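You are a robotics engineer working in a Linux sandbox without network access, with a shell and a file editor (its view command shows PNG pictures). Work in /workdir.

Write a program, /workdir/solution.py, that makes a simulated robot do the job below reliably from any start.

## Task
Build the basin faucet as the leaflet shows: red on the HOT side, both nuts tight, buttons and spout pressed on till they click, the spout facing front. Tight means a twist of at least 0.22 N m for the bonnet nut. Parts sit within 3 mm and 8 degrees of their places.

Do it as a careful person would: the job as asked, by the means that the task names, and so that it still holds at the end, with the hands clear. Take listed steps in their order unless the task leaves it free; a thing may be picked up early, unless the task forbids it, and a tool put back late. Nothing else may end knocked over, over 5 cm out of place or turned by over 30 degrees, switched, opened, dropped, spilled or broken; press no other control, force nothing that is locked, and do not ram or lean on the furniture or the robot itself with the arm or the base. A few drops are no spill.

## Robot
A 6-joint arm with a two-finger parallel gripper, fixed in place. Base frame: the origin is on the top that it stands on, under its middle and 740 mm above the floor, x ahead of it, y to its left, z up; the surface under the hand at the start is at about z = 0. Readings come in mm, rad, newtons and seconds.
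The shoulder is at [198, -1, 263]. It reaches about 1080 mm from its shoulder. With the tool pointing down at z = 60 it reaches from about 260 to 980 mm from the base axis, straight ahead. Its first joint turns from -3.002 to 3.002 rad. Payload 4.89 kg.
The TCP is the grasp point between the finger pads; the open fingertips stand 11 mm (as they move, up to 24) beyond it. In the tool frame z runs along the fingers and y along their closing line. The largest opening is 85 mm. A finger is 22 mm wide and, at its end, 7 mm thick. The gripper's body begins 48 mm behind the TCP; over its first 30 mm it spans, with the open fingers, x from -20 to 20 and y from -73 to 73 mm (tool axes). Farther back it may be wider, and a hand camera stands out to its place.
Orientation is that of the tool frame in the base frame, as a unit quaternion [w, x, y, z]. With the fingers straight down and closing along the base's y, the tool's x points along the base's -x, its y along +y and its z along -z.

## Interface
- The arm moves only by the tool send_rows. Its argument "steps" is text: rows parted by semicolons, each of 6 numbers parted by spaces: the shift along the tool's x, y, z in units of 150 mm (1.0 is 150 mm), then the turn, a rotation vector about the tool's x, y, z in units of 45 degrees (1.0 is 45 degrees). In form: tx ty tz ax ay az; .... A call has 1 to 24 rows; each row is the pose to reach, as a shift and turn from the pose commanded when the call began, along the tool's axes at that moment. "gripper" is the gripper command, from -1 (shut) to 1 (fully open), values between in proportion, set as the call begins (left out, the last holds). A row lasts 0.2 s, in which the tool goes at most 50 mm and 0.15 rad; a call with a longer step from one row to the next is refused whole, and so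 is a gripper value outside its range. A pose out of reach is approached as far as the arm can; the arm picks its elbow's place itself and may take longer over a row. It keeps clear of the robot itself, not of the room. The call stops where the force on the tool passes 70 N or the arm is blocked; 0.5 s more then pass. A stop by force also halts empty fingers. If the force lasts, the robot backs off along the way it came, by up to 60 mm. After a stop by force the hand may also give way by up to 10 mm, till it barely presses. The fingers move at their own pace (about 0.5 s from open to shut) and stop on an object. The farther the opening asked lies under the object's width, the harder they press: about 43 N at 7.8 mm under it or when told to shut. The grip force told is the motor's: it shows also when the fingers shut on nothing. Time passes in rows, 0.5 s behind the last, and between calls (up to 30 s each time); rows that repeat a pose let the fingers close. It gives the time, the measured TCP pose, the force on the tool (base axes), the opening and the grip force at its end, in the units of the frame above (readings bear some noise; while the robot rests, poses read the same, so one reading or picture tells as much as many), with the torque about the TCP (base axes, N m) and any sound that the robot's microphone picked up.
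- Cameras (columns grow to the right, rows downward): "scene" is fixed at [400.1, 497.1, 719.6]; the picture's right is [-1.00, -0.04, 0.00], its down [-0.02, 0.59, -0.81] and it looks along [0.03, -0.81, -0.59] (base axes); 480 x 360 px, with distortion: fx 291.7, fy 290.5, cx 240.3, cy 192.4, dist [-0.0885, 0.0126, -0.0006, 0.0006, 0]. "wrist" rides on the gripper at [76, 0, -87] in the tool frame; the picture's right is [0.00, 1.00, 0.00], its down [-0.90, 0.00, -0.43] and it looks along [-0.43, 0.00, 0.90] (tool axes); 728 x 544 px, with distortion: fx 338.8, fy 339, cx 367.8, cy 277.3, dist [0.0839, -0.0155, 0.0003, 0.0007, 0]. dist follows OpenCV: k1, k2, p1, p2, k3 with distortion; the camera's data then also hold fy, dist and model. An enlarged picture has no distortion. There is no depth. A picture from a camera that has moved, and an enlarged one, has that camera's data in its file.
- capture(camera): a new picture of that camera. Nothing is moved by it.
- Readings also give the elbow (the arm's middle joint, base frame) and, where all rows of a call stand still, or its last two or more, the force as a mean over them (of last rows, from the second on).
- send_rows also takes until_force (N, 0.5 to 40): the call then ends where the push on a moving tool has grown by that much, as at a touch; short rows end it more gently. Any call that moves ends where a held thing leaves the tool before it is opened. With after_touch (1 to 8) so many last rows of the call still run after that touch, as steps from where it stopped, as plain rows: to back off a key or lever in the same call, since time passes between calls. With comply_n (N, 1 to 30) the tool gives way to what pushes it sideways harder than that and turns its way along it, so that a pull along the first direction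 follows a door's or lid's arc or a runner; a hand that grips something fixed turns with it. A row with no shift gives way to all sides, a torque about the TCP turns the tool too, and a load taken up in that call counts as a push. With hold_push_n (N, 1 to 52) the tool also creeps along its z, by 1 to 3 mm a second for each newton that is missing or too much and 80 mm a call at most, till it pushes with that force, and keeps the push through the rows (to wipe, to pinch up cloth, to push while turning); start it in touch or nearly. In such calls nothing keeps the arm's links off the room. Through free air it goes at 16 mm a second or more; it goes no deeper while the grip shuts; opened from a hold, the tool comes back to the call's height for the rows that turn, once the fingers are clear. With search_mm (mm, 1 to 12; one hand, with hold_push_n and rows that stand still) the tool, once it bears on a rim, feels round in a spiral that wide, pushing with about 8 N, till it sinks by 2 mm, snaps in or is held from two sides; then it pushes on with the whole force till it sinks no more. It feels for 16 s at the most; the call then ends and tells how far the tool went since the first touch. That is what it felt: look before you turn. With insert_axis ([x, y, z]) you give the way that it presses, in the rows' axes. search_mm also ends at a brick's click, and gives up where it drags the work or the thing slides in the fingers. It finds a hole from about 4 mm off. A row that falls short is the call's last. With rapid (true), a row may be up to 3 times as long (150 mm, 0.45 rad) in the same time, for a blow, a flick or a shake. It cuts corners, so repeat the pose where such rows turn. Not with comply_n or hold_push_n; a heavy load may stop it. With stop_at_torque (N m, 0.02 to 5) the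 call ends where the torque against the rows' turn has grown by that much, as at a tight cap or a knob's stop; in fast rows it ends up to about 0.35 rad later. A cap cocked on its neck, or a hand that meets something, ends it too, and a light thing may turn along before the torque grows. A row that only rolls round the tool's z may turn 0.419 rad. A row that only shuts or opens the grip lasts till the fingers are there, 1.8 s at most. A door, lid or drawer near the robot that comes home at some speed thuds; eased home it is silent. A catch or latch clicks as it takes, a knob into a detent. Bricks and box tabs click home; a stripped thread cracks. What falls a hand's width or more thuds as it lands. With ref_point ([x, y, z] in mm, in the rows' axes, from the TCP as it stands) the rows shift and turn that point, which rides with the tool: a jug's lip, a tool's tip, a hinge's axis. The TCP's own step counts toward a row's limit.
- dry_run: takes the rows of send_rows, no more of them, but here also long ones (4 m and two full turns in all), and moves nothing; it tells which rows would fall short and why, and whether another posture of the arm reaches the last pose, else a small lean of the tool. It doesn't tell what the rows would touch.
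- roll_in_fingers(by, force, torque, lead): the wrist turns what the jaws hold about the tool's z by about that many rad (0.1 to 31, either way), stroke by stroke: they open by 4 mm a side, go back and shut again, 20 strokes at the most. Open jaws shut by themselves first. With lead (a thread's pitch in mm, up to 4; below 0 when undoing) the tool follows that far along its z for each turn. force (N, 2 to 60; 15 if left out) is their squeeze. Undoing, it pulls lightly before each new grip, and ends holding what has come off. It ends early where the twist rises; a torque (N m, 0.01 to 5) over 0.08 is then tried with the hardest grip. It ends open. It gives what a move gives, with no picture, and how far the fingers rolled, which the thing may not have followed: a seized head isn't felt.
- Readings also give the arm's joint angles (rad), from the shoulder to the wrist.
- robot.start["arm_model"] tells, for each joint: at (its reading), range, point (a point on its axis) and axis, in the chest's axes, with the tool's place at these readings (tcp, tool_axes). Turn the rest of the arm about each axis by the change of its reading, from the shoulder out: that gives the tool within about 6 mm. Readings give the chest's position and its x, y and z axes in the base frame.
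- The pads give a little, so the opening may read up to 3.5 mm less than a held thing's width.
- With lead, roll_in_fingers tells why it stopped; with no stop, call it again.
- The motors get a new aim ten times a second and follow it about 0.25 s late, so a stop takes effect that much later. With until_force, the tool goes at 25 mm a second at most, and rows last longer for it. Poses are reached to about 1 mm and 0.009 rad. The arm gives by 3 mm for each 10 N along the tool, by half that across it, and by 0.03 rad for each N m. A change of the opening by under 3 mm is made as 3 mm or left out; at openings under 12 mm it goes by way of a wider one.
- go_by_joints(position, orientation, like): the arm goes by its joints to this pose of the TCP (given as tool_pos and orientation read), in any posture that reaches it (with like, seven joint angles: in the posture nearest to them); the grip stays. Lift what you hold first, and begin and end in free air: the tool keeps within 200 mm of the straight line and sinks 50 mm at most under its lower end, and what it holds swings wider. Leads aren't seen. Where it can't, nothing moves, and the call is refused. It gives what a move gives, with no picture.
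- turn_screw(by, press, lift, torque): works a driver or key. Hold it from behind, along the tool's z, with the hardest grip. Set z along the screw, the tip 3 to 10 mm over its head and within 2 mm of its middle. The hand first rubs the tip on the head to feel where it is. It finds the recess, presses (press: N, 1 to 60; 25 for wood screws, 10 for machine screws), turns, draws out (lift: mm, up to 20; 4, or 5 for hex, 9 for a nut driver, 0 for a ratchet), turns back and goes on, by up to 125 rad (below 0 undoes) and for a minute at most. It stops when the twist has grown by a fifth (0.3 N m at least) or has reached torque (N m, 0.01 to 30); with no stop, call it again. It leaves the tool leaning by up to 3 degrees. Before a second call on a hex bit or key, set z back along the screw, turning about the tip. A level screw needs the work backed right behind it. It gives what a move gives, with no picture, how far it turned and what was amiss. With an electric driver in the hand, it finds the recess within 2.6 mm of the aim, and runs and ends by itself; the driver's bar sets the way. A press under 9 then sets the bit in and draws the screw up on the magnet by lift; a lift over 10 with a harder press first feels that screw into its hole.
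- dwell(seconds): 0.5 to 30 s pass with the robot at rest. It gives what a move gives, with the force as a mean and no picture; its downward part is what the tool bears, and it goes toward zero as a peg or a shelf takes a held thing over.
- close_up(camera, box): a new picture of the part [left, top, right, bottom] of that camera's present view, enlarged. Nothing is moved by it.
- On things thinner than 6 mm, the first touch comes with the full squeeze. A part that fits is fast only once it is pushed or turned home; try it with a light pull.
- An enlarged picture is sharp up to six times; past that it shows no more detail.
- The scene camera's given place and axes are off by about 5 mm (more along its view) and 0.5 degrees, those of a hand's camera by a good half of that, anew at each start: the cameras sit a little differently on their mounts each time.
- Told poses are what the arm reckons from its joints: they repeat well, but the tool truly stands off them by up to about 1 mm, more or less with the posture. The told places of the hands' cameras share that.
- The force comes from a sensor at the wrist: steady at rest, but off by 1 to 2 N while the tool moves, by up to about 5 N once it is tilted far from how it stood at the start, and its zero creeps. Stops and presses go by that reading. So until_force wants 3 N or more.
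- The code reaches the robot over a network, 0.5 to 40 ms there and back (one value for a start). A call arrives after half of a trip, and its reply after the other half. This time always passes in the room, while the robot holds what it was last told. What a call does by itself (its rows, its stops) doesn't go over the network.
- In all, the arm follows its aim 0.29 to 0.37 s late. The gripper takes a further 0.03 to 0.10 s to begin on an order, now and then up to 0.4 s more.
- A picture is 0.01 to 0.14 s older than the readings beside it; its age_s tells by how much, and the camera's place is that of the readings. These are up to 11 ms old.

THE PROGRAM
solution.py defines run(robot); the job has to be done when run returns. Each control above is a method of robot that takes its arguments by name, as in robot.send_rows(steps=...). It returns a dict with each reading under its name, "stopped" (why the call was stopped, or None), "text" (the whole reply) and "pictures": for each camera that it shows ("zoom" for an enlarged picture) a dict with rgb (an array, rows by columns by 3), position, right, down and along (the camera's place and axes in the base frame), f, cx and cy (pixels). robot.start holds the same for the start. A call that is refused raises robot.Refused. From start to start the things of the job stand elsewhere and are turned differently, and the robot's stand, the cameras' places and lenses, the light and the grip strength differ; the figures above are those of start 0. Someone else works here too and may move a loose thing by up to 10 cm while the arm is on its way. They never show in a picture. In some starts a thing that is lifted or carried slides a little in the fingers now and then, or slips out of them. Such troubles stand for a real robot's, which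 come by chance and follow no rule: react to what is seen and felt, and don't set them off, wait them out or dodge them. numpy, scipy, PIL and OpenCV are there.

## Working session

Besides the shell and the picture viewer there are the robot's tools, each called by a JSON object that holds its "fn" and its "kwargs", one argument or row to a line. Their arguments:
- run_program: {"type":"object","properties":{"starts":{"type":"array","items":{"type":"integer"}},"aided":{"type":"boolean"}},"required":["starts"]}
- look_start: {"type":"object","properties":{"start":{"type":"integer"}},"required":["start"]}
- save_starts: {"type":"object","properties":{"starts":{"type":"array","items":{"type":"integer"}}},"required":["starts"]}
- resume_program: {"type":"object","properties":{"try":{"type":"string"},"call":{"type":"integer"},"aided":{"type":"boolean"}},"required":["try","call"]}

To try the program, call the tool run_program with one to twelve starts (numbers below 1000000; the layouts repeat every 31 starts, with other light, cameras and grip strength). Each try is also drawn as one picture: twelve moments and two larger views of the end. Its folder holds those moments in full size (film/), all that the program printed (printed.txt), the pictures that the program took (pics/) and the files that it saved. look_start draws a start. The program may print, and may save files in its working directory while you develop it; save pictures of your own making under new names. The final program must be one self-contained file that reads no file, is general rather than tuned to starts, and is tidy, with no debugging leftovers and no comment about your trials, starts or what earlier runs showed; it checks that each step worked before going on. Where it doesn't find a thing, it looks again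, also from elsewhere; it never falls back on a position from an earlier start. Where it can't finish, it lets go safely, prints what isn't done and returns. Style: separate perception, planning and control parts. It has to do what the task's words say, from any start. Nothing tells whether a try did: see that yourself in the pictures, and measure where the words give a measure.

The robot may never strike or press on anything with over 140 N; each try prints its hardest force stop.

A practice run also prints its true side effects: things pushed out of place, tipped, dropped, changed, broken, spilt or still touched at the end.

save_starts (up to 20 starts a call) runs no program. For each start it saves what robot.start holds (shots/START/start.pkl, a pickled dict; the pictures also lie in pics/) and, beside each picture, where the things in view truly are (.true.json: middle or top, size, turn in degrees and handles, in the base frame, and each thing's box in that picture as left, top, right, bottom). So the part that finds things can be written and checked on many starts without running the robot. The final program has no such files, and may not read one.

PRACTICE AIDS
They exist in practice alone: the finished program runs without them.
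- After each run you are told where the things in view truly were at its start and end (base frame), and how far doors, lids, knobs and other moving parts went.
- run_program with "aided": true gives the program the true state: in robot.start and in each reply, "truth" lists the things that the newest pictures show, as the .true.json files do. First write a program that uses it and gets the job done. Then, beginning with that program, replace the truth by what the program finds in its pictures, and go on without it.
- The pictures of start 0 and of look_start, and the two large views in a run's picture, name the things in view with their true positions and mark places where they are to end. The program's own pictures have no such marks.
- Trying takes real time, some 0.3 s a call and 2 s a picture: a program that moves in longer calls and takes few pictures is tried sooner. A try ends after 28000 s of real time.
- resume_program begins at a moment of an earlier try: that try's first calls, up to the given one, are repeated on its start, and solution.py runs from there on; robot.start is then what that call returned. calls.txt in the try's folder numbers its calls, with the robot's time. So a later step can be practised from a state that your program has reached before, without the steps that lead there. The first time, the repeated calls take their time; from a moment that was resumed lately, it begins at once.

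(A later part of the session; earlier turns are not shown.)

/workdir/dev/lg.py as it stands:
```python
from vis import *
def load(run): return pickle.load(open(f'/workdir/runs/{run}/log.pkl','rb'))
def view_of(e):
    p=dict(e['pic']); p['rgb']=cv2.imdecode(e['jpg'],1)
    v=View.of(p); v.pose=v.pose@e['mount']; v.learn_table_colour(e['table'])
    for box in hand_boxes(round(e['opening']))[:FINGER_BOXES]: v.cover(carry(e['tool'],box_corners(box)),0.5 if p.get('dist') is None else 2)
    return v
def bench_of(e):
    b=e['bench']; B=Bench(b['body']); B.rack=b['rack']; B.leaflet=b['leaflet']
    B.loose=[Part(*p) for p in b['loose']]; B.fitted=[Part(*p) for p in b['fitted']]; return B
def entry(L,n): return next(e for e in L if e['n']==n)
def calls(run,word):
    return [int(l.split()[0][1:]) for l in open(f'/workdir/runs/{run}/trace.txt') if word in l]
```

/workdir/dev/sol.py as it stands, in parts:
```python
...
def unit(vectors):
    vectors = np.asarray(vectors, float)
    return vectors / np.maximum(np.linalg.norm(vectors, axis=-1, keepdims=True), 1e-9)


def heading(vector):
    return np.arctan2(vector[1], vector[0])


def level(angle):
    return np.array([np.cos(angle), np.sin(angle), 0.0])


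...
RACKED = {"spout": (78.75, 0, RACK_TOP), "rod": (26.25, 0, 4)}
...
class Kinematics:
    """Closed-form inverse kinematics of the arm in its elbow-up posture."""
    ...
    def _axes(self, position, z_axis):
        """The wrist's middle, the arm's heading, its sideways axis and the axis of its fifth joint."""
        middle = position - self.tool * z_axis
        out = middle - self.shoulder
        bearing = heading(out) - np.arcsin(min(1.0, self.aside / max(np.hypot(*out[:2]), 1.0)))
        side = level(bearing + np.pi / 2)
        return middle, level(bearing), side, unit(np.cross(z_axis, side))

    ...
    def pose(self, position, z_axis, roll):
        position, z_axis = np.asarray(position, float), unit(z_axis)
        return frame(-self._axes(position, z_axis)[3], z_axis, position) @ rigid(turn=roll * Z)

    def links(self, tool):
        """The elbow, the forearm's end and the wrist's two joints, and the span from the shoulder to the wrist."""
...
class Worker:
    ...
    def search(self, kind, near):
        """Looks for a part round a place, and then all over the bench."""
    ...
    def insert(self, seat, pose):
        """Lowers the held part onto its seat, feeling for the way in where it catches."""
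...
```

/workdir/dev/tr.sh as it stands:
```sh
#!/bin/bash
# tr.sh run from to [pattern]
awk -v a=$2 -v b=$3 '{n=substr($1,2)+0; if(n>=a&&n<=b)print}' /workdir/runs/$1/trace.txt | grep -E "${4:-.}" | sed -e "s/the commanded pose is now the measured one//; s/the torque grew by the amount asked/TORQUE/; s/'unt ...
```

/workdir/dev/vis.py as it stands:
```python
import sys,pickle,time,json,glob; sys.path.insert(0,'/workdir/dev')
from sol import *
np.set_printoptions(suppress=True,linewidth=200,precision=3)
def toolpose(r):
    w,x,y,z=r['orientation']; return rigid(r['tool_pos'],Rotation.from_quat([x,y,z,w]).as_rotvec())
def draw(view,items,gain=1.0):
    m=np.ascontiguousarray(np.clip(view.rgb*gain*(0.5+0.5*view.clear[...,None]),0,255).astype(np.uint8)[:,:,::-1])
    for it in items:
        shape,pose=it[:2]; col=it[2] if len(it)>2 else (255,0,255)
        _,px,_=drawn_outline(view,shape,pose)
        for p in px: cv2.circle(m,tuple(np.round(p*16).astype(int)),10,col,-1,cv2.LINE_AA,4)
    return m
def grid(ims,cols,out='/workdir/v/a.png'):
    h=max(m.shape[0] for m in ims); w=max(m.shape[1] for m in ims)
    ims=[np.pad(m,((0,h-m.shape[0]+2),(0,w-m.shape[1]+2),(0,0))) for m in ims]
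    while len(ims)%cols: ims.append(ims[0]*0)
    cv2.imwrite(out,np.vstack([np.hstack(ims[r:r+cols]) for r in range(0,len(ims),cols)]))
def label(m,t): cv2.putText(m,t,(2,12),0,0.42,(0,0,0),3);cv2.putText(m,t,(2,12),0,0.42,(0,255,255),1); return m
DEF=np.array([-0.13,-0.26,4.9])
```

```bash
cd /workdir && cat > dev/t6.py <<'E'
import sys; sys.path.insert(0,'/workdir/dev')
from sol import *
import pickle,re
from scipy.optimize import least_squares
np.set_printoptions(suppress=True,linewidth=200,precision=1)
def caps(kin,tool):
    middle,ahead,side,fifth=kin._axes(tool[:3,3],tool[:3,2])
    (elbow,fe,joint,middle),span=kin.links(tool)
    sh=kin.shoulder
    up=unit(elbow-sh); fo=unit(fe-elbow)
    return dict(upper=(sh+138*side,sh+138*side+400*up,50),elbow=(elbow+27*side,elbow+147*side,55),fore=(elbow+7*side+10*fo,elbow+7*side+390*fo,38),
      w1=(fe-13*side,fe+127*side,40),w2=(joint-10*fifth,joint+110*fifth,40),w3=(middle-20*tool[:3,2],middle+100*tool[:3,2],40),hand=(middle+100*tool[:3,2],tool[:3,3],45))
B=[];free=[]
for s in (13,14,16):
    D=pickle.load(open(f'/workdir/runs/019_start{s}/scan.pkl','rb'))
    st=D['start']; kin=Kinematics(st); side=np.sign(st['pictures']['scene']['position'][1]); axis=kin.shoulder*[1,1,0]
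    for r,z,ps,w,t in D['out']:
        if not w: free+=[(kin,p) for p in (ps if r<600 else ps[:22])]; continue
        m=re.search(r'\(row (\d+).*short by ([\d.]+) mm and ([\d.]+) rad',w); row=int(m[1]); mm=float(m[2])
        if row==1: continue
        free+=[(kin,p) for p in ps[:row-1]]
        b=heading(ps[row-1][:3,3]-axis)-side*min(mm/r,0.105)
        B.append((s,r,z,np.degrees(b),kin,kin.pose(axis+r*level(b)+[0,0,z],-Z,0)))
def dist(c,post):
    a,b,r=c; t=np.linspace(0,1,41)[:,None]; p=a+t*(b-a)
    return np.linalg.norm(p[:,:2]-post,axis=1).min()-r
def res(x): return [min(dist(c,x[:2]) for c in caps(k,p).values())-x[2] for *_,k,p in B]
f=least_squares(res,[-125,-185,40],loss='soft_l1',f_scale=2); print(f.x)
for (s,r,z,b,k,p),e in zip(B,res(f.x)):
    if s!=14: print(s,r,z,round(b,1),round(e,1),min(caps(k,p).items(),key=lambda c:dist(c[1],f.x[:2]))[0])
print(sorted(min(dist(c,f.x[:2]) for c in caps(k,p).values())-f.x[2] for k,p in free)[:10])
E
python3 dev/t6.py | cut -c1-300
```

```text
[ -95.7 -173.7   50.2]
13 260 150 -107.2 13.3 hand
13 260 260 -107.2 13.3 hand
13 260 360 -107.0 14.2 hand
13 300 25 -82.2 1.0 w1
13 300 150 -85.0 -5.4 w1
13 300 260 -84.8 -5.0 w1
13 300 360 -84.6 -4.6 w1
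13 350 25 -83.6 -0.7 w1
13 350 150 -84.5 -4.4 w1
13 350 260 -85.0 -6.2 w1
13 350 360 -85.3 -7.4 w1
13 420 25 -89.9 11.5 fore
13 420 150 -90.9 7.4 fore
13 420 260 -89.2 14.0 fore
13 420 360 -88.5 16.6 fore
13 500 25 -95.5 2.1 fore
13 500 150 -98.5 -9.9 fore
13 500 260 -99.0 -11.6 fore
13 500 360 -99.0 -11.7 fore
13 600 25 -102.9 -4.0 elbow
13 600 150 -96.8 6.8 fore
13 600 260 -96.1 9.6 fore
13 600 360 -99.3 -2.6 fore
13 700 150 -103.1 -1.3 elbow
13 700 260 -100.7 -0.5 fore
13 700 360 -99.7 3.0 fore
13 800 260 -110.4 -0.7 elbow
13 800 360 -109.7 -0.2 elbow
16 260 150 64.1 -1.6 elbow
16 260 260 58.6 0.9 fore
16 260 360 58.1 2.6 fore
16 300 150 101.8 0.3 elbow
16 300 260 57.3 -5.7 elbow
16 300 360 56.0 -6.0 fore
16 350 150 125.1 4.0 elbow
16 350 260 64.7 7.0 elbow
16 350 360 55.8 0.6 elbow
16 420 260 116.9 1.0 elbow
16 420 360 101.6 0.1 elbow
[np.float64(-7.442974138359183), np.float64(-7.399990562380545), np.float64(-4.481324305826426), np.float64(-4.481324305826426), np.float64(-4.481324305826426), np.float64(-4.477967395617505), np.float64(-4.477967395617505), np.float64(-4.456187425287176), np.float64(-4.456187425287176), np.float64(
```

```bash
cd /workdir && cat >> dev/t6.py <<'E'
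print('----')
names=['upper','elbow','fore','w1','w2','w3','hand']
def dist2(c,x):
    a,b,r=c; t=np.linspace(0,1,61)[:,None]; p=a+t*(b-a)
    return np.linalg.norm(p[:,:2]-x[:2]-np.outer(p[:,2]-400,x[3:5])/1000,axis=1).min()-r
def res(x): return [min(dist2(c,x)-x[5+names.index(n)] for n,c in caps(k,p).items())-x[2] for *_,k,p in B]+list(x[5:]*0.05)+list(x[3:5]*0.02)
for x0 in ([-125,-185,60],[-100,-170,40],[-140,-200,80],[-120,-150,50],[-90,-200,50]):
    f=least_squares(res,x0+[0]*9,loss='soft_l1',f_scale=2); print(f.x,f.cost)
for (s,r,z,b,k,p),e in zip(B,res(f.x)):
    if s!=14: print(s,r,z,round(b,1),round(e,1),min(caps(k,p).items(),key=lambda c:dist2(c[1],f.x)-f.x[5+names.index(c[0])])[0], k.links(p)[0][:2].round())
E
python3 dev/t6.py | sed -n '/----/,$p' | tr -d '\n' | sed 's/\]\]/]]\n/g' | cut -c1-900
```

```text
----[ -87.  -173.    48.3  -20.8    6.7   -0.     0.     2.    -9.     0.     0.     6.9] 365.4034576702014[ -87.  -173.    48.3  -20.8    6.7    0.     0.     2.    -9.     0.    -0.     6.9] 365.40345766829745[ -87.  -173.    48.3  -20.8    6.7   -0.     0.     2.    -9.     0.     0.     6.9] 365.4034576680616[ -87.  -173.    48.3  -20.8    6.7    0.     0.     2.    -9.     0.     0.     6.9] 365.4034576736301[ -87.  -173.    48.3  -20.8    6.7   -0.     0.     2.    -9.     0.     0.     6.9] 365.4034576690736513 260 150 -107.2 -2.0 hand [[187. 114. 652.] [-31. -82. 392.]]
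13 260 260 -107.2 0.0 hand [[251. 171. 602.] [-31. -82. 502.]]
13 260 360 -107.0 2.8 hand [[260. 180. 592.] [-31. -82. 602.]]
13 300 25 -82.2 0.8 w1 [[  10. -146.  659.] [   6. -159.  267.]]
13 300 150 -85.0 -3.2 w1 [[  98.   96.  675.] [  -2. -157.  392.]]
13 300 260 -84.8 -0.8 w1 [[ 133.  186.  638.] [  -1. -157.  502.]]
13 300 360 -84.6 1.5 w1 [[ 141.  208.  625.] [  -1. -157.  602.]]
13 350 25 -83.6 -0.1 w1 [[  15. -158.  655.] [  -2. -214.  267.]]
13 350 150 -84.5 -1.1 w1 [[  71.   34.  686.] [  -5. -213.  392.]]
13 350 260 -85.0 -0.5 w1 [[ 100.  126.  667.] [  -7. -213.  502.]]
13 350 360 -85.3 0.4 w1 [[ 111.  157.  654.] [  -8. -212.  602.]]
13 420 25 -89.9 6.8 fore [[   0. -179.  644.] [ -34. -283.  267.]]
13 420 150 -90.9 1.3 fore [[  47.  -36.  686.] [ -40. -281.  392.]]
13 420 260 -89.2 9.2 fore [[  75.   46.  685.] [ -31. -284.  502.]]
13 420 360 -88.5 13.2 fore [[  86.   83.  679.] [ -28. -285.  602.]]
13 500 25 -95.5 -0.7 fore [[ -20. -207.  625.] [ -77. -356.  267.]]
13 500 150 -98.5 -14.1 fore [[  16.  -99.  674.] [ -96. -348.  392.]]
13 500 260 -99.0 -15.2 fore [[  45.  -32.  686.] [ -98. -347.  502.]]
13 500 360 -99.0 -14.2 fore [[  60.    1.  688.] [ -98. -347.  602.]]
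13 600 25 -102.9 -3.4 elbow [[ -56. -241.  593.] [-151. -436.  267.]]
13 600 150 -96.8 3.6 fore [[  -2. -175.  645.] [-103. -456.  392.]]
13 600 260 -96.1 6.6 fore [[  18. -122.  668.] [ -97. -458.  502.]]
13 600 360 -99.3 -5.0 fore [[  22.  -92.  676.] [-123. -449.  602.]]
13 700 150 -103.1 -1.2 elbow [[ -44. -234.  602.] [-180. -536.  392.]]
13 700 260 -100.7 -3.1 fore [[ -20. -201.  629.] [-157. -545.  502.]]
13 700 360 -99.7 0.3 fore [[ -10. -184.  640.] [-148. -549.  602.]]
13 800 260 -110.4 1.6 elbow [[ -91. -261.  563.] [-285. -596.  502.]]
13 800 360 -109.7 1.9 elbow [[ -86. -260.  566.] [-277. -600.  602.]]
16 260 150 64.1 -1.9 elbow [[-82. -93. 653.] [163.  67. 392.]]
16 260 260 58.6 1.4 fore [[-167. -118.  602.] [ 169.   57.  502.]]
16 260 360 58.1 2.9 fore [[-179. -122.  592.] [ 169.   56.  602.]]
16 300 150 101.8 -0.9 elbow [[ 34. -99. 676.] [103. 163. 392.]]
16 300 260 57.3 -6.3 fore [[-111. -102.  639.] [ 205.   86.  502.]]
16 300 360 56.0 -6.2 fore [[-134. -109.  625.] [ 207.   83.  602.]]
16 350 150 125.1 3.0 elbow [[ 68. -34. 687.] [ 11. 218. 392.]]
16 350 260 64.7 5.5 elbow [[-38. -89. 667.] [225. 150. 502.]]
16 350 360 55.8 0.1 elbow [[-78. -90. 655.] [247. 123. 602.]]
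16 420 260 116.9 -0.0 elbow [[ 67. -48. 685.] [ 17. 295. 502.]]
16 420 360 101.6 -0.8 elbow [[ 49. -85. 679.] [ 96. 296. 602.]]
```

```bash
cd /workdir && ls shots runs dev && ls shots/3 shots/3/pics && python3 -c "
import json
d=json.load(open('shots/3/pics/000_scene.true.json'))
print(type(d)); 
for t in (d if isinstance(d,list) else d['things']): print(t)
" | cut -c1-330
```

```text
dev:
base.py
collect.py
dbg.py
det.py
e1.py
e2.py
e3.py
e4.py
e5.py
e6.py
ex.py
layouts.pkl
lg.py
mk.sh
mont.py
p.py
p1.py
p2.py
p3.py
plan_test.py
plotlay.py
scan.py
scan2.py
sol.py
state7.pkl
t1.py
t2.py
t3.py
t4.py
t5.py
t6.py
tools.py
tr.sh
vis.py

runs:
003_start7
004_start7
005_start7
006_start7
007_start31
007_start47
008_start31
009_start7
010_start7
011_start7
012_start7
013_start7
014_start7
015_start10
015_start12
015_start18
015_start25
015_start26
015_start7
016_start7
017_start1
017_start10
017_start18
017_start7
018_start0
018_start13
018_start14
018_start15
018_start16
018_start2
018_start26
018_start27
018_start28
018_start3
018_start4
018_start6
019_start13
019_start14
019_start16

shots:
0
1
10
11
12
13
14
15
16
17
18
19
2
20
21
22
23
24
25
26
27
28
29
3
30
4
5
6
7
8
9
shots/3:
pics
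start.pkl

shots/3/pics:
000_scene.json
000_scene.png
000_scene.true.json
000_wrist.json
000_wrist.png
000_wrist.true.json
<class 'dict'>
{'name': 'valve cartridge', 'centre': [595.0, -137.0, 37.0], 'size': [25.0, 25.0, 74.0], 'yaw': 138.0, 'tilt': 0, 'foot_top_z': [0.0, 74.0], 'box': [218, 140, 225, 157]}
{'name': 'trim cover', 'centre': [530.0, -130.0, 17.0], 'size': [45.0, 45.0, 34.0], 'yaw': 30.0, 'tilt': 0, 'foot_top_z': [0.0, 34.0], 'box': [197, 153, 212, 169]}
{'name': 'cross handle', 'centre': [600.0, -398.0, 9.0], 'size': [57.0, 57.0, 18.0], 'yaw': -136.0, 'tilt': 0, 'foot_top_z': [0.0, 18.0], 'box': [266, 202, 286, 222]}
{'name': 'valve cartridge', 'centre': [728.0, -453.0, 37.0], 'size': [25.0, 25.0, 74.0], 'yaw': 103.0, 'tilt': 0, 'foot_top_z': [0.0, 74.0], 'box': [316, 190, 329, 204]}
{'name': 'trim cover', 'centre': [247.0, -182.0, 17.0], 'size': [45.0, 45.0, 34.0], 'yaw': 175.0, 'tilt': 0, 'foot_top_z': [0.0, 34.0], 'box': [121, 216, 141, 233]}
{'name': 'cross handle', 'centre': [293.0, -494.0, 9.0], 'size': [57.0, 57.0, 18.0], 'yaw': 128.0, 'tilt': 0, 'foot_top_z': [0.0, 18.0], 'box': [193, 300, 217, 326]}
{'name': 'spout seal', 'centre': [880.0, -124.0, 5.0], 'size': [25.0, 25.0, 9.0], 'yaw': 122.0, 'tilt': 0, 'foot_top_z': [0.0, 9.0], 'box': [279, 112, 285, 119]}
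{'name': 'lift rod', 'centre': [786.0, -302.0, 63.0], 'size': [13.0, 13.0, 118.0], 'yaw': -179.0, 'tilt': 2, 'foot_top_z': [4.0, 122.0], 'box': [299, 133, 311, 155]}
{'name': 'bonnet nut', 'centre': [708.0, -199.0, 7.0], 'size': [36.0, 36.0, 14.0], 'yaw': -150.0, 'tilt': 0, 'foot_top_z': [0.0, 14.0], 'box': [254, 144, 266, 155]}
{'name': 'index button', 'centre': [412.0, -352.0, 8.0], 'size': [18.0, 18.0, 15.0], 'yaw': -49.0, 'tilt': 0, 'foot_top_z': [0.0, 15.0], 'box': [209, 235, 216, 242]}
{'name': 'bonnet nut', 'centre': [715.0, -107.0, 7.0], 'size': [36.0, 36.0, 14.0], 'yaw': 158.0, 'tilt': 0, 'foot_top_z': [0.0, 14.0], 'box': [239, 126, 250, 137]}
{'name': 'index button', 'centre': [460.0, -436.0, 8.0], 'size': [18.0, 18.0, 15.0], 'yaw': -42.0, 'tilt': 0, 'foot_top_z': [0.0, 15.0], 'box': [241, 249, 248, 257]}
{'name': 'swan spout', 'centre': [733.0, -345.0, 98.0], 'size': [25.0, 102.0, 154.0], 'yaw': 1.0, 'tilt': 3, 'foot_top_z': [18.0, 178.0], 'box': [284, 136, 323, 170]}
```

```bash
cd /workdir && cat dev/plotlay.py dev/collect.py | head -60; python3 -c "
import pickle
L=pickle.load(open('dev/layouts.pkl','rb'))
print(type(L),len(L))
k=list(L)[0] if isinstance(L,dict) else 0
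print(L[k])
" | cut -c1-1500; ls runs/018_start3; cat runs/018_start3/printed.txt | tail -20 | cut -c1-300
```

```text
import sys; sys.path.insert(0,'/workdir/dev')
from vis import *
Ls=pickle.load(open('dev/layouts.pkl','rb'))
ims=[]
S=0.36
for k,(body,things) in Ls.items():
    m=np.full((int(760*S),int(1250*S),3),235,np.uint8)
    P=lambda p:(int((p[0]+625)*S),int((480-p[1])*S))
    B=inverse(body)
    cv2.rectangle(m,P((-105,50)),P((105,-50)),(60,100,160),-1)
    cv2.circle(m,P(carry(B,[0,0,0])),int(260*S),(0,0,255),1); cv2.circle(m,P(carry(B,[0,0,0])),int(980*S),(0,0,255),1)
    cv2.polylines(m,[np.array([P(carry(B,[x,y,0])) for x,y in((153,-217),(153,147),(-200,147),(-200,-217))])],True,(0,0,0),1)
    for t in things:
        c=carry(B,t['centre']); n=t['name']
        col={'valve cartridge':(255,0,0),'trim cover':(150,150,150),'cross handle':(0,0,0),'spout seal':(255,0,255),'lift rod':(0,200,0),'bonnet nut':(0,200,255),'index button':(0,0,255),'swan spout':(0,120,0)}.get(n)
        if col is None: continue
        cv2.circle(m,P(c),max(2,int(max(t['size'][:2])/2*S)),col,-1 if t['tilt']<5 else 1)
    label(m,str(k)); ims.append(m)
grid(ims,4)
import pickle
def run(robot):
    arm = Arm(robot); kin = arm.kinematics
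    log = []
    def keep(tag, pic):
        log.append((tag, {k: v for k, v in arm.reply.items() if k not in ('pictures', 'truth')}, {k: v for k, v in pic.items()}))
        return pic
    truth = {}
    def learn(r):
        for t in r.get('truth', []): truth[(t['name'], tuple(t['centre']))] = t
    learn(robot.start)
    sv = View.of(robot.start['pictures']['scene']); sv.learn_table_colour(np.array([-0.13,-0.26,4.9]))
    wide0 = robot.start['pictures']['wrist']
    mount = inverse(arm.pose) @ View.of(wide0).pose
    def wide(tag):
        r = robot.capture(camera='wrist'); learn(r)
        v = View.of(keep(tag, r['pictures']['wrist'])); v.learn_table_colour(sv.table_colour); return v
    def zoom(tag, point, radius):
        v = View.of(wide0); v.pose = arm.pose @ mount
        c = v.project(point); h = max(radius * v.scale_at(point) * 1.1, 45)
        box = [max(0, c[0]-h*4/3), max(0, c[1]-h), min(728, c[0]+h*4/3), min(544, c[1]+h)]
        r = robot.close_up(camera='wrist', box=[float(b) for b in box]); learn(r)
        return keep(tag, r['pictures']['zoom'])
    def go(p):
        p = kin.within_reach(p); ok = arm.sweep(p)
        e = inverse(p) @ arm.pose
        print('go', ok, arm.reply['stopped'], e[:3,3].round(1), turn_of(e).round(3), round(kin.roll(arm.pose)-arm.reply['joint angles'][6],3))
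    g = body_guesses([sv])[0]
    arm.line(shifted(arm.pose, (360-arm.pose[2,3])*Z))
    f = heading(g[:3,3]-kin.shoulder)
    go(pointing_down(g[:3,3] + 360*Z + 20*level(f), f))
    body = find_body(wide('body'), g[:3,3])
    print(body)
    c = body[:3,3]
    for z, d, roll in ((360, 0, 0.0), (230, 0, 0.0), (230, 0, 2.1), (230, 0, -2.1), (300, 90, -1.0), (300, -90, 1.0)):
        go(kin.pose(carry(body, [d,0,z]), -Z, roll)); zoom('calib', c+60*Z, 90)
    back = heading(body[:3,1])
    for x, y in ((-230, -170), (-230, 130), (230, 130), (230, -170)):
        go(pointing_down(carry(body, [x,y,360]), back)); wide('survey')
    for t in list(truth.values()):
        p = np.array(t['centre'])
<class 'dict'> 31
(array([[   1.,    0.,    0.,  564.],
       [   0.,    1.,    0., -268.],
       [   0.,    0.,    1.,    0.],
       [   0.,    0.,    0.,    1.]]), [{'name': 'valve cartridge', 'centre': [609.0, -323.0, 38.0], 'size': [25.0, 25.0, 74.0], 'yaw': 36.0, 'tilt': 7, 'foot_top_z': [-1.0, 76.0], 'box': [185, 200, 193, 212]}, {'name': 'trim cover', 'centre': [640.0, -164.0, 17.0], 'size': [45.0, 45.0, 34.0], 'yaw': 74.0, 'tilt': 0, 'foot_top_z': [0.0, 34.0], 'box': [164, 237, 179, 253]}, {'name': 'cross handle', 'centre': [332.0, -367.0, 9.0], 'size': [57.0, 57.0, 18.0], 'yaw': -95.0, 'tilt': 0, 'foot_top_z': [0.0, 18.0], 'box': [257, 203, 271, 214]}, {'name': 'valve cartridge', 'centre': [869.0, -200.0, 37.0], 'size': [25.0, 25.0, 74.0], 'yaw': -72.0, 'tilt': 0, 'foot_top_z': [0.0, 74.0], 'box': [103, 221, 113, 239]}, {'name': 'trim cover', 'centre': [438.0, -461.0, 17.0], 'size': [45.0, 45.0, 34.0], 'yaw': 66.0, 'tilt': 0, 'foot_top_z': [0.0, 34.0], 'box': [231, 187, 242, 198]}, {'name': 'cross handle', 'centre': [604.0, -389.0, 9.0], 'size': [57.0, 57.0, 18.0], 'yaw': 7.0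, 'tilt': 0, 'foot_top_z': [0.0, 18.0], 'box': [186, 198, 201, 209]}, {'name': 'spout seal', 'centre': [718.0, -347.0, 5.0], 'size': [25.0, 25.0, 9.0], 'yaw': -136.0, 'tilt': 0, 'foot_top_z': [0.0, 9.0], 'box': [159, 208, 165, 213]}, {'name': 'lift rod', 'centre': [872.0, -306.0, 63.0], 'size': [13.0, 13.0, 118.0], 'yaw': 155.0, 'tilt': 2, 'foot_top_z': [4.0, 122.0], 'box': [110, 190, 119, 213]}, {'name': 'bonnet nut', 'centre': [708.0, -75.0, 7.0], 'size': [36.0, 36.0, 14.0], 'yaw': 42.0, 'tilt': 0, 'foot_top_z': [0.0, 
calls.txt
film
film.png
log.pkl
pics
printed.txt
solution.py
trace.txt
cover on the COLD side: the arm stopped on its way (stopped in row 8: the held thing left the tool; the commanded pose is now the measured one)
cover on the COLD side: the arm stopped on its way (fell short)
cover on the COLD side: the arm stopped on its way (fell short)
cover on the COLD side: the arm stopped on its way (fell short)
cover on the COLD side: the arm stopped on its way (fell short)
cover on the COLD side: the arm stopped on its way (fell short)
cover on the COLD side: the arm stopped on its way (fell short)
Giving up: the cover on the COLD side failed 7 times.
The hand couldn't be taken clear: the arm stopped on its way (fell short).
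Not done: cover on the COLD side, handle on the HOT side, handle on the COLD side, red button on the HOT side, blue button on the COLD side, spout seal, spout, lift rod.
```

```bash
cd /workdir && python3 -c "
import sys; sys.path.insert(0,'dev')
from sol import *
import pickle,collections
L=pickle.load(open('dev/layouts.pkl','rb'))
for k,(b,th) in L.items():
    c=collections.Counter(t['name'] for t in th)
    pol=[(np.hypot(t['centre'][0]-60,t['centre'][1]),np.degrees(np.arctan2(t['centre'][1],t['centre'][0]-60))) for t in th if t['name']!='leaflet']
    print(k,b[:2,3],round(np.degrees(heading(b[:3,0]))),len(th),'leaflet' in c,'r',round(min(p[0] for p in pol)),round(max(p[0] for p in pol)),'b',round(min(p[1] for p in pol)),round(max(p[1] for p in pol)),[(t['name'][-6:],t['tilt']) for t in th if t['tilt']>4 and t['name']!='leaflet'])
print([t for t in L[0][1] if t['name'] in('leaflet','swan spout','lift rod')], set(t['name'] for v in L.values() for t in v[1]))
"; cd dev; python3 -c "
from lg import *
L=load('018_start0'); b=L[20]['bench']; print(b['body'],b['leaflet'],b['rack'],[p for p in b['loose'] if p[0] in RACKED])"
```

```text
0 [ 564. -268.] 0 13 False r 457 868 b -64 -7 [('tridge', 7)]
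1 [ 500. -204.] 180 14 True r 273 920 b -79 -6 []
2 [ 556. -252.] 170 14 True r 356 920 b -67 -12 []
3 [ 556. -260.] 170 13 False r 261 829 b -65 -9 []
4 [ 548. -252.] 170 14 True r 275 815 b -71 -8 []
5 [ 444. -252.] 170 13 False r 350 898 b -84 -12 []
6 [ 564. -252.] 0 12 False r 361 955 b -71 -15 []
7 [ 548. -148.] 180 15 True r 260 891 b -59 1 []
8 [ 452. -252.] 170 15 True r 269 922 b -80 -11 []
9 [ 556. -252.] 180 15 True r 402 849 b -63 -5 []
10 [ 556. -236.] 0 11 False r 354 996 b -57 -7 []
11 [ 564. -260.] 180 13 True r 356 859 b -53 -14 []
12 [ 580. -196.] -40 15 True r 259 890 b -38 26 []
13 [ 340. -252.] 170 13 False r 250 638 b -93 -12 []
14 [ 444. -260.] 180 15 True r 302 925 b -96 -9 []
15 [ 452. -268.] 0 13 False r 236 895 b -93 -10 []
16 [252. 548.] -90 14 True r 361 909 b 27 93 [('tridge', 82)]
17 [ 556. -244.] 180 14 True r 412 851 b -68 -4 []
18 [ 580. -204.] -50 15 True r 274 936 b -42 35 []
19 [ 452. -268.] 0 13 False r 301 837 b -84 -11 []
20 [ 444. -260.] 0 10 False r 289 853 b -79 -11 []
21 [ 556. -268.] 0 11 False r 297 895 b -68 -12 []
22 [ 548. -260.] 180 13 True r 352 812 b -58 -7 []
23 [ 444. -260.] 0 11 False r 266 921 b -64 -9 []
24 [ 548. -252.] 170 13 False r 367 853 b -66 -8 []
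25 [324.  28.] -140 13 True r 257 644 b -48 46 []
26 [ 548. -260.] 180 13 True r 385 860 b -57 -7 [('tridge', 82)]
27 [ 572. -196.] -40 15 True r 272 904 b -40 6 []
28 [356. -20.] -130 13 True r 215 712 b -46 35 []
29 [ 444. -252.] 170 12 False r 241 778 b -72 -12 []
30 [ 548. -252.] 170 13 False r 460 880 b -75 -12 []
[{'name': 'lift rod', 'centre': [872.0, -306.0, 63.0], 'size': [13.0, 13.0, 118.0], 'yaw': 155.0, 'tilt': 2, 'foot_top_z': [4.0, 122.0], 'box': [110, 190, 119, 213]}, {'name': 'swan spout', 'centre': [806.0, -321.0, 98.0], 'size': [25.0, 102.0, 154.0], 'yaw': -25.0, 'tilt': 3, 'foot_top_z': [18.0, 178.0], 'box': [121, 174, 143, 220]}] {'index button', 'valve rack', 'valve cartridge', 'bonnet nut', 'leaflet', 'swan spout', 'trim cover', 'lift rod', 'cross handle', 'spout seal'}
[[  -1.      -0.004   -0.     550.212]
 [   0.004   -1.       0.001 -260.455]
 [  -0.       0.001    1.       0.037]
 [   0.       0.       0.       1.   ]] [[  -1.      -0.004    0.     537.303]
 [   0.004   -1.       0.    -510.453]
 [   0.       0.       1.       0.   ]
 [   0.       0.       0.       1.   ]] [[  -0.904   -0.427   -0.     896.375]
 [   0.427   -0.904    0.    -317.184]
 [  -0.       0.       1.       0.001]
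 [   0.       0.       0.       1.   ]] [('rod', array([[  -0.903,   -0.426,   -0.05 ,  874.403],
       [   0.427,   -0.904,   -0.011, -306.29 ],
       [  -0.041,   -0.031,    0.999,    3.744],
       [   0.   ,    0.   ,    0.   ,    1.   ]]), 0.3528589767830372), ('spout', array([[  -0.418,    0.908,   -0.029,  823.083],
       [  -0.902,   -0.419,   -0.105, -280.421],
       [  -0.107,   -0.017,    0.994,   21.968],
       [   0.   ,    0.   ,    0.   ,    1.   ]]), 0.23572532284507164)]
```

```bash
cd /workdir && cat runs/018_start28/printed.txt | cut -c1-200 | head -12; W=230 dev/tr.sh 018_start28 0 140 'grasps|bring|SETBACK|calib|build_in|dry' | head -30
```

```text
blue cartridge on the COLD side: the blue cartridge couldn't be taken in a way to fit it
blue cartridge on the COLD side: the blue cartridge couldn't be taken in a way to fit it
blue cartridge on the COLD side: the blue cartridge couldn't be taken in a way to fit it
nut on the COLD side: the nut couldn't be taken in a way to fit it
nut on the COLD side: the nut couldn't be taken in a way to fit it
nut on the COLD side: the nut couldn't be taken in a way to fit it
nut on the COLD side: the nut couldn't be taken in a way to fit it
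nut on the COLD side: the nut couldn't be taken in a way to fit it
nut on the COLD side: the nut couldn't be taken in a way to fit it
nut on the COLD side: the nut couldn't be taken in a way to fit it
Giving up: the nut on the COLD side failed 7 times.
Not done: nut on the COLD side, cover on the HOT side, cover on the COLD side, handle on the HOT side, handle on the COLD side, red button on the HOT side, blue button on the COLD side, spout seal, sp
[15 28s] calib 0.161 [ 0.39 0.21 -5.69] [ 3.45 -1.52 3.32] [360.56 -7.54 -0.08] [ 1. -1.48 -2359.28]
[26 62s] grasps red cartridge@[-76.3 162.7 -0.2] lean0.0 q0.56 red cartridge on the HOT side -> [Grasp(c0.3 o35 w17 fit1 tilt0 [ 0. 0. 55.54]), Grasp(c0.3 o35 w17 fit1 tilt0 [ 0. 0. 55.54]), Grasp(c0.3 o35 w17 fit1 tilt0 [ 0. 0. 5
[37 76s] bring red cartridge on the HOT side -> Placing(c0.3 o35 seat1 [-52. -0. 38.]) 
[41 82s] build_in red cartridge on the HOT side -> None (2.4s)
[44 85s] grasps blue cartridge@[-356.5 -35.5 0. ] lean0.0 q0.60 blue cartridge on the COLD side -> [Grasp(c10.0 o35 w17 fit1 tilt0 [ 0. 0. 55.54]), Grasp(c10.0 o35 w17 fit1 tilt0 [ 0. -0. 55.54]), Grasp(c10.0 o35 w17 fit1 tilt0 [ 
[56 102s] bring blue cartridge on the COLD side -> Placing(c10.0 o35 seat0 [-400. -240. -0.]) 
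[62 107s] grasps blue cartridge@[-400.2 -240.2 0.1] lean0.2 q0.90 blue cartridge on the COLD side -> [Grasp(c10.0 o35 w17 fit1 tilt0 [ 0. 0. 55.54]), Grasp(c10.0 o35 w17 fit1 tilt0 [ 0. -0. 55.54]), Grasp(c10.0 o35 w17 fit1 tilt0 
[74 122s] bring blue cartridge on the COLD side -> Placing(c10.0 o35 seat0 [-400. -240. -0.]) 
[80 128s] grasps blue cartridge@[-398.6 -240.4 0.1] lean0.3 q0.90 blue cartridge on the COLD side -> [Grasp(c10.0 o35 w17 fit1 tilt0 [ 0. 0. 55.54]), Grasp(c10.0 o35 w17 fit1 tilt0 [ 0. -0. 55.54]), Grasp(c10.0 o35 w17 fit1 tilt0 
[92 143s] bring blue cartridge on the COLD side -> Placing(c10.0 o35 seat0 [-400. -240. -0.]) 
[98 149s] grasps blue cartridge@[-399.9 -239.9 0. ] lean0.5 q0.90 blue cartridge on the COLD side -> [Grasp(c10.0 o35 w17 fit1 tilt0 [ 0. 0. 55.54]), Grasp(c10.0 o35 w17 fit1 tilt0 [ 0. -0. 55.54]), Grasp(c10.0 o35 w17 fit1 tilt0 
[109 164s] bring blue cartridge on the COLD side -> Placing(c10.0 o35 seat0 [-400. -240. -0.]) 
[115 170s] grasps blue cartridge@[-399.4 -240.3 -0.1] lean0.1 q0.90 blue cartridge on the COLD side -> [Grasp(c10.0 o35 w17 fit1 tilt0 [ 0. 0. 55.54]), Grasp(c10.0 o35 w17 fit1 tilt0 [ 0. -0. 55.54]), Grasp(c10.0 o35 w17 fit1 tilt
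[126 184s] bring blue cartridge on the COLD side -> Placing(c10.0 o35 seat0 [-400. -240. -0.]) 
[129 189s] SETBACK the blue cartridge couldn't be taken in a way to fit it
[133 192s] grasps blue cartridge@[-400.1 -239.9 0. ] lean0.4 q0.90 blue cartridge on the COLD side -> [Grasp(c10.0 o35 w17 fit1 tilt0 [ 0. 0. 55.54]), Grasp(c10.0 o35 w17 fit1 tilt0 [ 0. -0. 55.54]), Grasp(c10.0 o35 w17 fit1 tilt0
```

```bash
cd /workdir && for s in 0 4 6; do echo == $s; cat runs/018_start$s/printed.txt | cut -c1-200 | head -12; done; grep -n "build_in blue button" runs/018_start{0,4,6}/trace.txt
```

```text
== 0
handle on the COLD side: the handle stuck 6 mm above its seat
spout seal: the seal isn't down on its seat
spout seal: the seal isn't down on its seat
spout seal: the seal isn't down on its seat
spout seal: the seal isn't down on its seat
spout seal: the seal isn't down on its seat
spout seal: the seal isn't down on its seat
spout seal: the seal isn't down on its seat
Giving up: the spout seal failed 7 times.
Not done: spout seal, spout, lift rod.
== 4
spout seal: the seal isn't down on its seat
The faucet is built.
== 6
spout seal: the seal isn't down on its seat
spout seal: the seal isn't down on its seat
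spout seal: the seal isn't down on its seat
spout seal: the seal isn't down on its seat
spout seal: the seal isn't down on its seat
spout seal: the seal isn't down on its seat
spout seal: the seal isn't down on its seat
Giving up: the spout seal failed 7 times.
Not done: spout seal, spout, lift rod.
runs/018_start0/trace.txt:439:[397 669s] build_in blue button on the COLD side -> None (2.3s)
runs/018_start4/trace.txt:386:[347 508s] build_in blue button on the COLD side -> None (2.0s)
runs/018_start6/trace.txt:361:[324 470s] build_in blue button on the COLD side -> None (2.1s)
```

```bash
cd /workdir && W=190 dev/tr.sh 018_start0 397 450 | grep -v bench; echo; W=190 dev/tr.sh 018_start6 324 362 | grep -v bench
```

```text
[397 669s] truth [(' cover', (52.2, -0.2), 50.0, 0, 81.0), ('et nut', (52.2, -0.2), 57.0, 0, 0.0), ('button', (52.2, -0.2), 102.0, 0, 163.0)]
[397 669s] part_on_axis -> blue button@[ 52.2 0.2 101.9] lean0.1 q0.89 
[397 669s] inspect blue button on the COLD side -> blue button@[ 52.2 0.2 101.9] lean0.1 q0.89 
[397 669s] build_in blue button on the COLD side -> None (2.3s)
[399 672s] truth [('t seal', (-168.1, 85.9), 0.0, 0, -136.0)]
[400 672s] truth [('t seal', (-168.1, 85.9), 0.0, 0, -136.0)]
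[400 672s] pinpoint -> seal@[-168.4 87.2 -0.2] lean0.0 q0.97 
[400 672s] grasps seal@[-168.4 87.2 -0.2] lean0.0 q0.76 spout seal -> [Grasp(c3.7 o43 w25 fit1 tilt0 [ 0. -0. 26.36]), Grasp(c3.8 o43 w25 fit1 tilt0 [ 0. -0. 26.36]), Grasp(c4.4 o43 w25 fit1
[403 676s] truth [('t seal', (-168.1, 85.9), 0.0, 0, -136.0)]
[403 676s] pinpoint -> seal@[-168.4 87.1 -0.2] lean0.0 q0.99 
[404 677s] send 2 [-168.2 87.4 58.7] j6 0.122 F [-0.2, -0.5, -0.3] Mz 0.0 w 43.7 g 0.1 
[405 679s] send 8 {uf: 6} [-168.2 86.9 26.1] j6 0.122 F [-0.4, -0.3, -0.2] Mz 0.0 w 43.7 g 0.1 
[406 680s] send 1 {g: -0.32} [-168.2 86.9 26. ] j6 0.122 F [-0.9, -0.3, -0.2] Mz 0.0 w 28.9 g 0.0 
[407 681s] send 1 {g: -0.46} [-168.2 86.9 26.2] j6 0.122 F [-0.8, -0.3, 0.7] Mz -0.01 w 23.1 g 1.1 
[407 681s] pinch <<run_path>.Arm object at 0x7f5027f93230> 23.00 -> 23.10 
[408 681s] truth [('t seal', (-168.1, 86.9), 0.0, 0, -136.0)]
[408 681s] fit_in_hand -> seal@[-168.6 87.2 -0.2] lean0.1 q0.80 
[408 681s] measure_load -> 0.35 
[411 686s] truth [('t seal', (0.2, -6.3), 127.0, 0, -92.0)]
[411 686s] fit_in_hand -> seal@[ 0.5 -6.7 127.3] lean0.1 q0.75 
[411 686s] measure_load -> 0.29 
[412 688s] send 2 [ 0.7 -6.5 153.6] j6 -0.709 F [-0.3, -0.6, -0.6] Mz 0.01 w 23.1 g 1.7 
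[413 689s] send 2 [ -0.9 -4.9 153.5] j6 -0.709 F [-0.6, -0.1, -0.4] Mz -0.01 w 23.1 g 1.5 
[413 689s] bring spout seal -> Placing(c1.0 o43 seat1 [ 0. -6. 55.]) 
[414 692s] send 20 {uf: 5} [ -1.1 -5. 102.2] j6 -0.709 F [-0.6, -0.5, -0.6] Mz -0.02 w 23.9 g 3.5 stopped in row 16: touch
[415 694s] send 1 {g: 0.01} [ -1.1 -5. 102.2] j6 -0.709 F [-0.3, -0.5, -0.5] Mz -0.02 w 43.7 g 0.1 
[418 698s] truth [('t seal', (-1.8, -5.4), 66.0, 27, -86.0)]
[418 698s] part_on_axis -> seal@[ 0.8 -6.8 49.8] lean0.1 q0.16 
[420 702s] truth [('t seal', (-1.8, -5.4), 66.0, 27, -86.0)]
[420 702s] part_on_axis -> seal@[-1.4 -6.2 57.9] lean0.1 q0.14 
[423 709s] truth [('t seal', (-1.8, -5.4), 66.0, 27, -86.0)]
[423 709s] part_on_axis -> seal@[ 0. -4.5 58.9] lean0.0 q0.22 
[423 709s] inspect spout seal -> None 
[425 714s] send 13 {uf: 8} [ 0.2 -6.2 106.8] j6 2.604 F [-0.6, -0.4, 0.7] Mz 0.02 w 19.2 g 1.7 stopped in row 7: touch
[426 716s] push_seal_down spout seal -> None 
[428 719s] truth [('t seal', (-1.8, -5.4), 66.0, 27, -86.0)]
[428 719s] part_on_axis -> seal@[ 0. -4.5 58.9] lean0.0 q0.22 
[430 723s] truth [('t seal', (-1.8, -5.4), 66.0, 27, -86.0)]
[430 723s] part_on_axis -> seal@[ 0.8 -6.8 50.2] lean0.1 q0.16 
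[432 727s] truth [('t seal', (-1.8, -5.4), 66.0, 27, -86.0)]
[432 727s] part_on_axis -> seal@[-1.5 -6.2 57.9] lean0.1 q0.14 
[432 727s] inspect spout seal -> None 
[432 727s] SETBACK the seal isn't down on its seat
[434 730s] send 2 {g: 0.41} [ 0. -6.4 134. ] j6 -1.6 F [-0.1, 0.2, 0.1] Mz 0.01 w 60.1 g 0.0 
[435 730s] truth [('t seal', (-1.8, -5.4), 66.0, 27, -86.0)]
[435 730s] part_on_axis -> seal@[-1.3 -5.9 72. ] lean0.0 q0.40 
[437 735s] truth [('t seal', (-1.8, -5.4), 66.0, 27, -86.0)]
[437 735s] part_on_axis -> seal@[-1.4 -5.4 72.8] lean0.1 q0.38 
[440 742s] truth [('t seal', (-1.8, -5.4), 66.0, 27, -86.0)]
[440 742s] part_on_axis -> seal@[-1.4 -5.5 74. ] lean0.0 q0.66 
[440 742s] inspect spout seal 30 -> seal@[-1.4 -5.5 74. ] lean0.0 q0.66 
[442 746s] truth [('t seal', (-1.8, -5.4), 66.0, 27, -86.0)]
[442 746s] part_on_axis -> seal@[-1.4 -6.2 57.8] lean0.1 q0.13 
[444 750s] truth [('t seal', (-1.8, -5.4), 66.0, 27, -86.0)]
[444 750s] part_on_axis -> seal@[ 0.9 -6.7 50.4] lean0.1 q0.15 
[446 754s] truth [('t seal', (-1.8, -5.4), 66.0, 27, -86.0)]
[446 754s] part_on_axis -> seal@[ 0. -4.5 59.1] lean0.0 q0.20 
[446 754s] inspect spout seal -> None 
[448 759s] send 13 {uf: 8} [ 0. -6.3 106.5] j6 2.604 F [-0.4, -0.2, 1.2] Mz 0.01 w 19.5 g 0.5 stopped in row 7: touch
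[449 760s] push_seal_down spout seal -> None 

[324 470s] truth [('handle', (51.1, 0.5), 84.0, 0, 90.0), ('et nut', (51.1, 0.5), 57.0, 0, 84.0), ('button', (51.1, 0.6), 102.0, 0, 118.0)]
[324 470s] part_on_axis -> blue button@[ 51.9 -0.4 102.2] lean0.1 q0.89 
[324 470s] inspect blue button on the COLD side -> blue button@[ 51.9 -0.4 102.2] lean0.1 q0.89 
[324 470s] build_in blue button on the COLD side -> None (2.1s)
[327 474s] pinpoint -> seal@[-428.7 -2.6 0.1] lean0.0 q0.99 
[327 474s] grasps seal@[-428.7 -2.6 0.1] lean0.0 q0.71 spout seal -> [Grasp(c16.2 o43 w25 fit0 tilt12 [-7.04 -0. 26.84]), Grasp(c16.2 o43 w25 fit0 tilt12 [ 7.04 -0. 26.84]), Grasp(c16.2 o43 
[330 479s] truth [('t seal', (-429.9, -2.6), 0.0, 0, 162.0)]
[330 479s] pinpoint -> seal@[-428.3 -2.8 0.1] lean0.0 q0.98 
[331 480s] send 2 [-424.6 -7.2 60.9] j6 -2.759 F [-0.3, -0.5, -0.4] Mz 0.01 w 42.8 g 0.0 
[332 482s] send 8 {uf: 6} [-428.8 -2.7 28.5] j6 -2.763 F [-0.3, -0.8, -0.3] Mz 0.02 w 42.8 g 0.1 
[333 483s] send 1 {g: -0.32} [-428.8 -2.7 28.5] j6 -2.763 F [0.0, -0.8, -0.2] Mz 0.02 w 28.8 g 0.1 
[334 484s] send 1 {g: -0.46} [-428.8 -2.7 28.5] j6 -2.763 F [-0.3, -1.0, -0.5] Mz 0.02 w 23.2 g 1.3 
[334 484s] pinch <<run_path>.Arm object at 0x7efbf678b230> 23.00 -> 23.20 
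[335 484s] truth [('t seal', (-429.9, -2.6), 0.0, 0, 162.0)]
[335 484s] fit_in_hand -> seal@[-428.2 -2.5 0.1] lean0.0 q0.74 
[335 484s] measure_load -> 0.33 
[338 489s] truth [('t seal', (-161.5, -200.0), 21.0, 0, 162.0)]
[338 489s] fit_in_hand -> seal@[-159.5 -200. 21.2] lean0.1 q0.73 
[338 489s] measure_load -> 0.10 
[339 490s] send 2 [-160. -199.9 48.5] j6 -2.63 F [0.2, -1.0, 0.1] Mz 0.03 w 23.2 g 1.4 
[339 490s] bring spout seal -> Placing(c11.5 o43 seat0 [-160. -200. 0.]) 
[340 492s] send 7 {uf: 4} [-160.1 -200.1 25.7] j6 -2.63 F [0.1, -0.7, 1.2] Mz 0.02 w 23.2 g 1.4 
[341 493s] send 1 {g: 0.01} [-160. -199.9 24.7] j6 -2.63 F [-0.1, -1.0, -0.5] Mz 0.03 w 43.2 g 0.1 
[344 496s] truth [('t seal', (-161.5, -200.0), 0.0, 0, 162.0)]
[345 496s] truth [('t seal', (-161.5, -200.0), 0.0, 0, 162.0)]
[345 496s] pinpoint -> seal@[-159.1 -200.5 -2.6] lean0.0 q0.71 
[345 496s] grasps seal@[-159.1 -200.5 -2.6] lean0.0 q0.90 spout seal -> [Grasp(c54.5 o43 w25 fit1 tilt0 [ 0. 0. 26.36]), Grasp(c54.6 o43 w25 fit1 tilt0 [ 0. 0. 26.36]), Grasp(c54.6 o43 w25 f
[348 500s] truth [('t seal', (-161.5, -200.0), 0.0, 0, 162.0)]
[348 500s] pinpoint -> seal@[-159. -201.2 -2.6] lean0.0 q0.69 
[349 501s] send 2 [-158.8 -201.3 56.2] j6 -2.66 F [-0.4, -1.0, 0.1] Mz 0.01 w 43.2 g 0.1 
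[350 503s] send 8 {uf: 6} [-158.6 -201.1 23.8] j6 -2.66 F [-0.1, -0.9, 0.2] Mz 0.01 w 43.2 g 0.1 
[351 504s] send 1 {g: -0.32} [-158.6 -201.1 23.7] j6 -2.66 F [-0.2, -1.0, 0.3] Mz 0.02 w 29.2 g 0.1 
[352 505s] send 1 {g: -0.46} [-158.6 -201. 24.1] j6 -2.66 F [0.0, -1.2, 1.7] Mz 0.0 w 23.6 g 2.0 
[352 505s] pinch <<run_path>.Arm object at 0x7efbf678b230> 23.00 -> 23.60 
[353 505s] truth [('t seal', (-160.5, -200.0), 0.0, 0, 161.0)]
[353 505s] fit_in_hand -> seal@[-158.1 -201.7 -2.6] lean0.2 q0.71 
[353 505s] measure_load -> 1.22 
[356 512s] truth [('t seal', (2.1, -4.5), 129.0, 0, 41.0)]
[356 512s] fit_in_hand -> seal@[ 0.1 -5.6 125.8] lean0.6 q0.77 
[356 512s] measure_load -> 0.32 
[357 513s] send 2 [ 1. -5.1 152.5] j6 -1.002 F [-0.2, -1.2, -0.3] Mz -0.01 w 23.6 g 0.7 
[357 513s] bring spout seal -> Placing(c0.9 o43 seat1 [ 0. -6. 55.]) 
[358 517s] send 19 {uf: 5} [ 0.9 -5.3 90. ] j6 -1.0 F [-0.2, -0.9, -0.4] Mz -0.01 w 23.9 g 2.6 stopped in row 18: touch
[359 518s] send 1 {g: 0.01} [ 0.9 -5.4 89.9] j6 -1.0 F [-0.3, -0.9, -0.5] Mz -0.01 w 42.8 g 0.0 
[362 521s] truth [('t seal', (2.1, -4.6), 64.0, 35, 65.0)]
[362 521s] part_on_axis -> seal@[ 0.1 -7.5 58.5] lean0.1 q0.24 
```

```bash
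cd /workdir && W=170 dev/tr.sh 018_start4 352 392 | grep -v bench | head -48; grep -l "quant\|0.25" dev/e*.py
```

```text
[353 514s] truth [('t seal', (-297.3, -48.5), 0.0, 0, -27.0)]
[353 514s] pinpoint -> seal@[-298.3 -48.8 0. ] lean0.0 q1.00 
[354 515s] send 2 [-297.7 -48.3 57.8] j6 -0.173 F [0.3, 0.1, 0.3] Mz 0.0 w 42.8 g 0.0 
[355 517s] send 8 {uf: 6} [-298.5 -48.1 25.7] j6 -0.173 F [0.3, -0.3, 0.3] Mz 0.01 w 42.8 g 0.0 
[356 518s] send 1 {g: -0.32} [-298.5 -48.1 25.6] j6 -0.164 F [0.1, -0.5, 0.5] Mz 0.01 w 28.8 g 0.1 
[357 519s] send 1 {g: -0.46} [-298.5 -48.1 25.7] j6 -0.164 F [-0.1, -0.9, 0.8] Mz 0.01 w 23.2 g 1.8 
[357 519s] pinch <<run_path>.Arm object at 0x7f8dc42b3230> 23.00 -> 23.20 
[358 519s] truth [('t seal', (-297.3, -48.5), 0.0, 0, -28.0)]
[358 519s] fit_in_hand -> seal@[-298.2 -48.3 0. ] lean0.1 q0.89 
[358 519s] measure_load -> 0.57 
[361 525s] truth [('t seal', (0.5, -6.2), 127.0, 0, -28.0)]
[361 525s] fit_in_hand -> seal@[ -0.2 -5.8 127.7] lean0.1 q0.84 
[361 525s] measure_load -> 0.10 
[362 526s] send 2 [ -0.6 -5.6 153.2] j6 -0.456 F [0.3, 0.3, -0.1] Mz -0.01 w 23.2 g 1.2 
[362 526s] bring spout seal -> Placing(c1.1 o43 seat1 [ 0. -6. 55.]) 
[363 530s] send 20 {uf: 5} [ -0.7 -5.1 101.3] j6 -0.457 F [0.0, 1.6, -0.5] Mz -0.03 w 24.0 g 3.5 stopped in row 15: touch
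[364 531s] send 1 {g: 0.01} [ -0.7 -5. 101.3] j6 -0.457 F [0.1, 0.1, -0.2] Mz -0.02 w 42.8 g 0.0 
[367 534s] truth [('t seal', (-0.5, -5.2), 69.0, 15, -32.0)]
[367 534s] part_on_axis -> seal@[-1.5 -6.1 58.3] lean0.0 q0.16 
[369 538s] truth [('t seal', (-0.5, -5.2), 69.0, 15, -32.0)]
[369 538s] part_on_axis -> seal@[-1.4 -6.3 59.1] lean0.1 q0.21 
[372 545s] truth [('t seal', (-0.5, -5.2), 69.0, 15, -32.0)]
[372 545s] part_on_axis -> seal@[-1.1 -6.6 48.8] lean0.1 q0.13 
[372 545s] inspect spout seal -> None 
[374 550s] send 13 {uf: 8} [ -0.1 -6.2 105.4] j6 2.599 F [0.3, 0.3, 0.3] Mz 0.0 w 18.8 g 0.1 stopped in row 7: touch
[375 552s] push_seal_down spout seal -> None 
[377 555s] truth [('t seal', (-0.5, -6.2), 68.0, 11, -33.0)]
[377 555s] part_on_axis -> seal@[-0.8 -6.9 49.6] lean0.0 q0.16 
[379 559s] truth [('t seal', (-0.5, -6.2), 68.0, 11, -33.0)]
[379 559s] part_on_axis -> seal@[-1.2 -6.3 56. ] lean0.1 q0.14 
[381 563s] truth [('t seal', (-0.5, -6.2), 68.0, 11, -33.0)]
[381 563s] part_on_axis -> seal@[-1.5 -6.2 58.5] lean0.0 q0.18 
[381 563s] inspect spout seal -> None 
[381 563s] SETBACK the seal isn't down on its seat
[383 565s] send 2 {g: 0.41} [ 0.1 -5.9 134.4] j6 -1.597 F [-0.1, -0.3, 0.2] Mz 0.01 w 59.5 g 0.0 
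[384 565s] truth [('t seal', (-0.5, -6.2), 68.0, 11, -33.0)]
[384 565s] part_on_axis -> seal@[ 0.1 -6.5 71.5] lean0.1 q0.71 
[384 565s] inspect spout seal 30 -> seal@[ 0.1 -6.5 71.5] lean0.1 q0.71 
[385 566s] send 2 {g: 0.41} [ -0.3 -5.7 123.2] j6 -1.597 F [-0.1, 0.0, 0.4] Mz 0.01 w 59.5 g 0.1 
[386 566s] truth [('t seal', (-0.5, -6.2), 68.0, 11, -33.0)]
[386 566s] part_on_axis -> seal@[-1.5 -6.2 58.2] lean0.0 q0.19 
[388 570s] truth [('t seal', (-0.5, -6.2), 68.0, 11, -33.0)]
[388 570s] part_on_axis -> seal@[-0.2 -4.5 59.6] lean0.0 q0.15 
[390 574s] truth [('t seal', (-0.5, -6.2), 68.0, 11, -33.0)]
[390 574s] part_on_axis -> seal@[-0.8 -6.8 49.9] lean0.0 q0.13 
[390 574s] inspect spout seal -> None 
[392 581s] send 13 {uf: 8} [ 0.1 -5.6 83.6] j6 2.602 F [-0.1, -0.3, 0.4] Mz 0.01 w 19.5 g 0.0 
```

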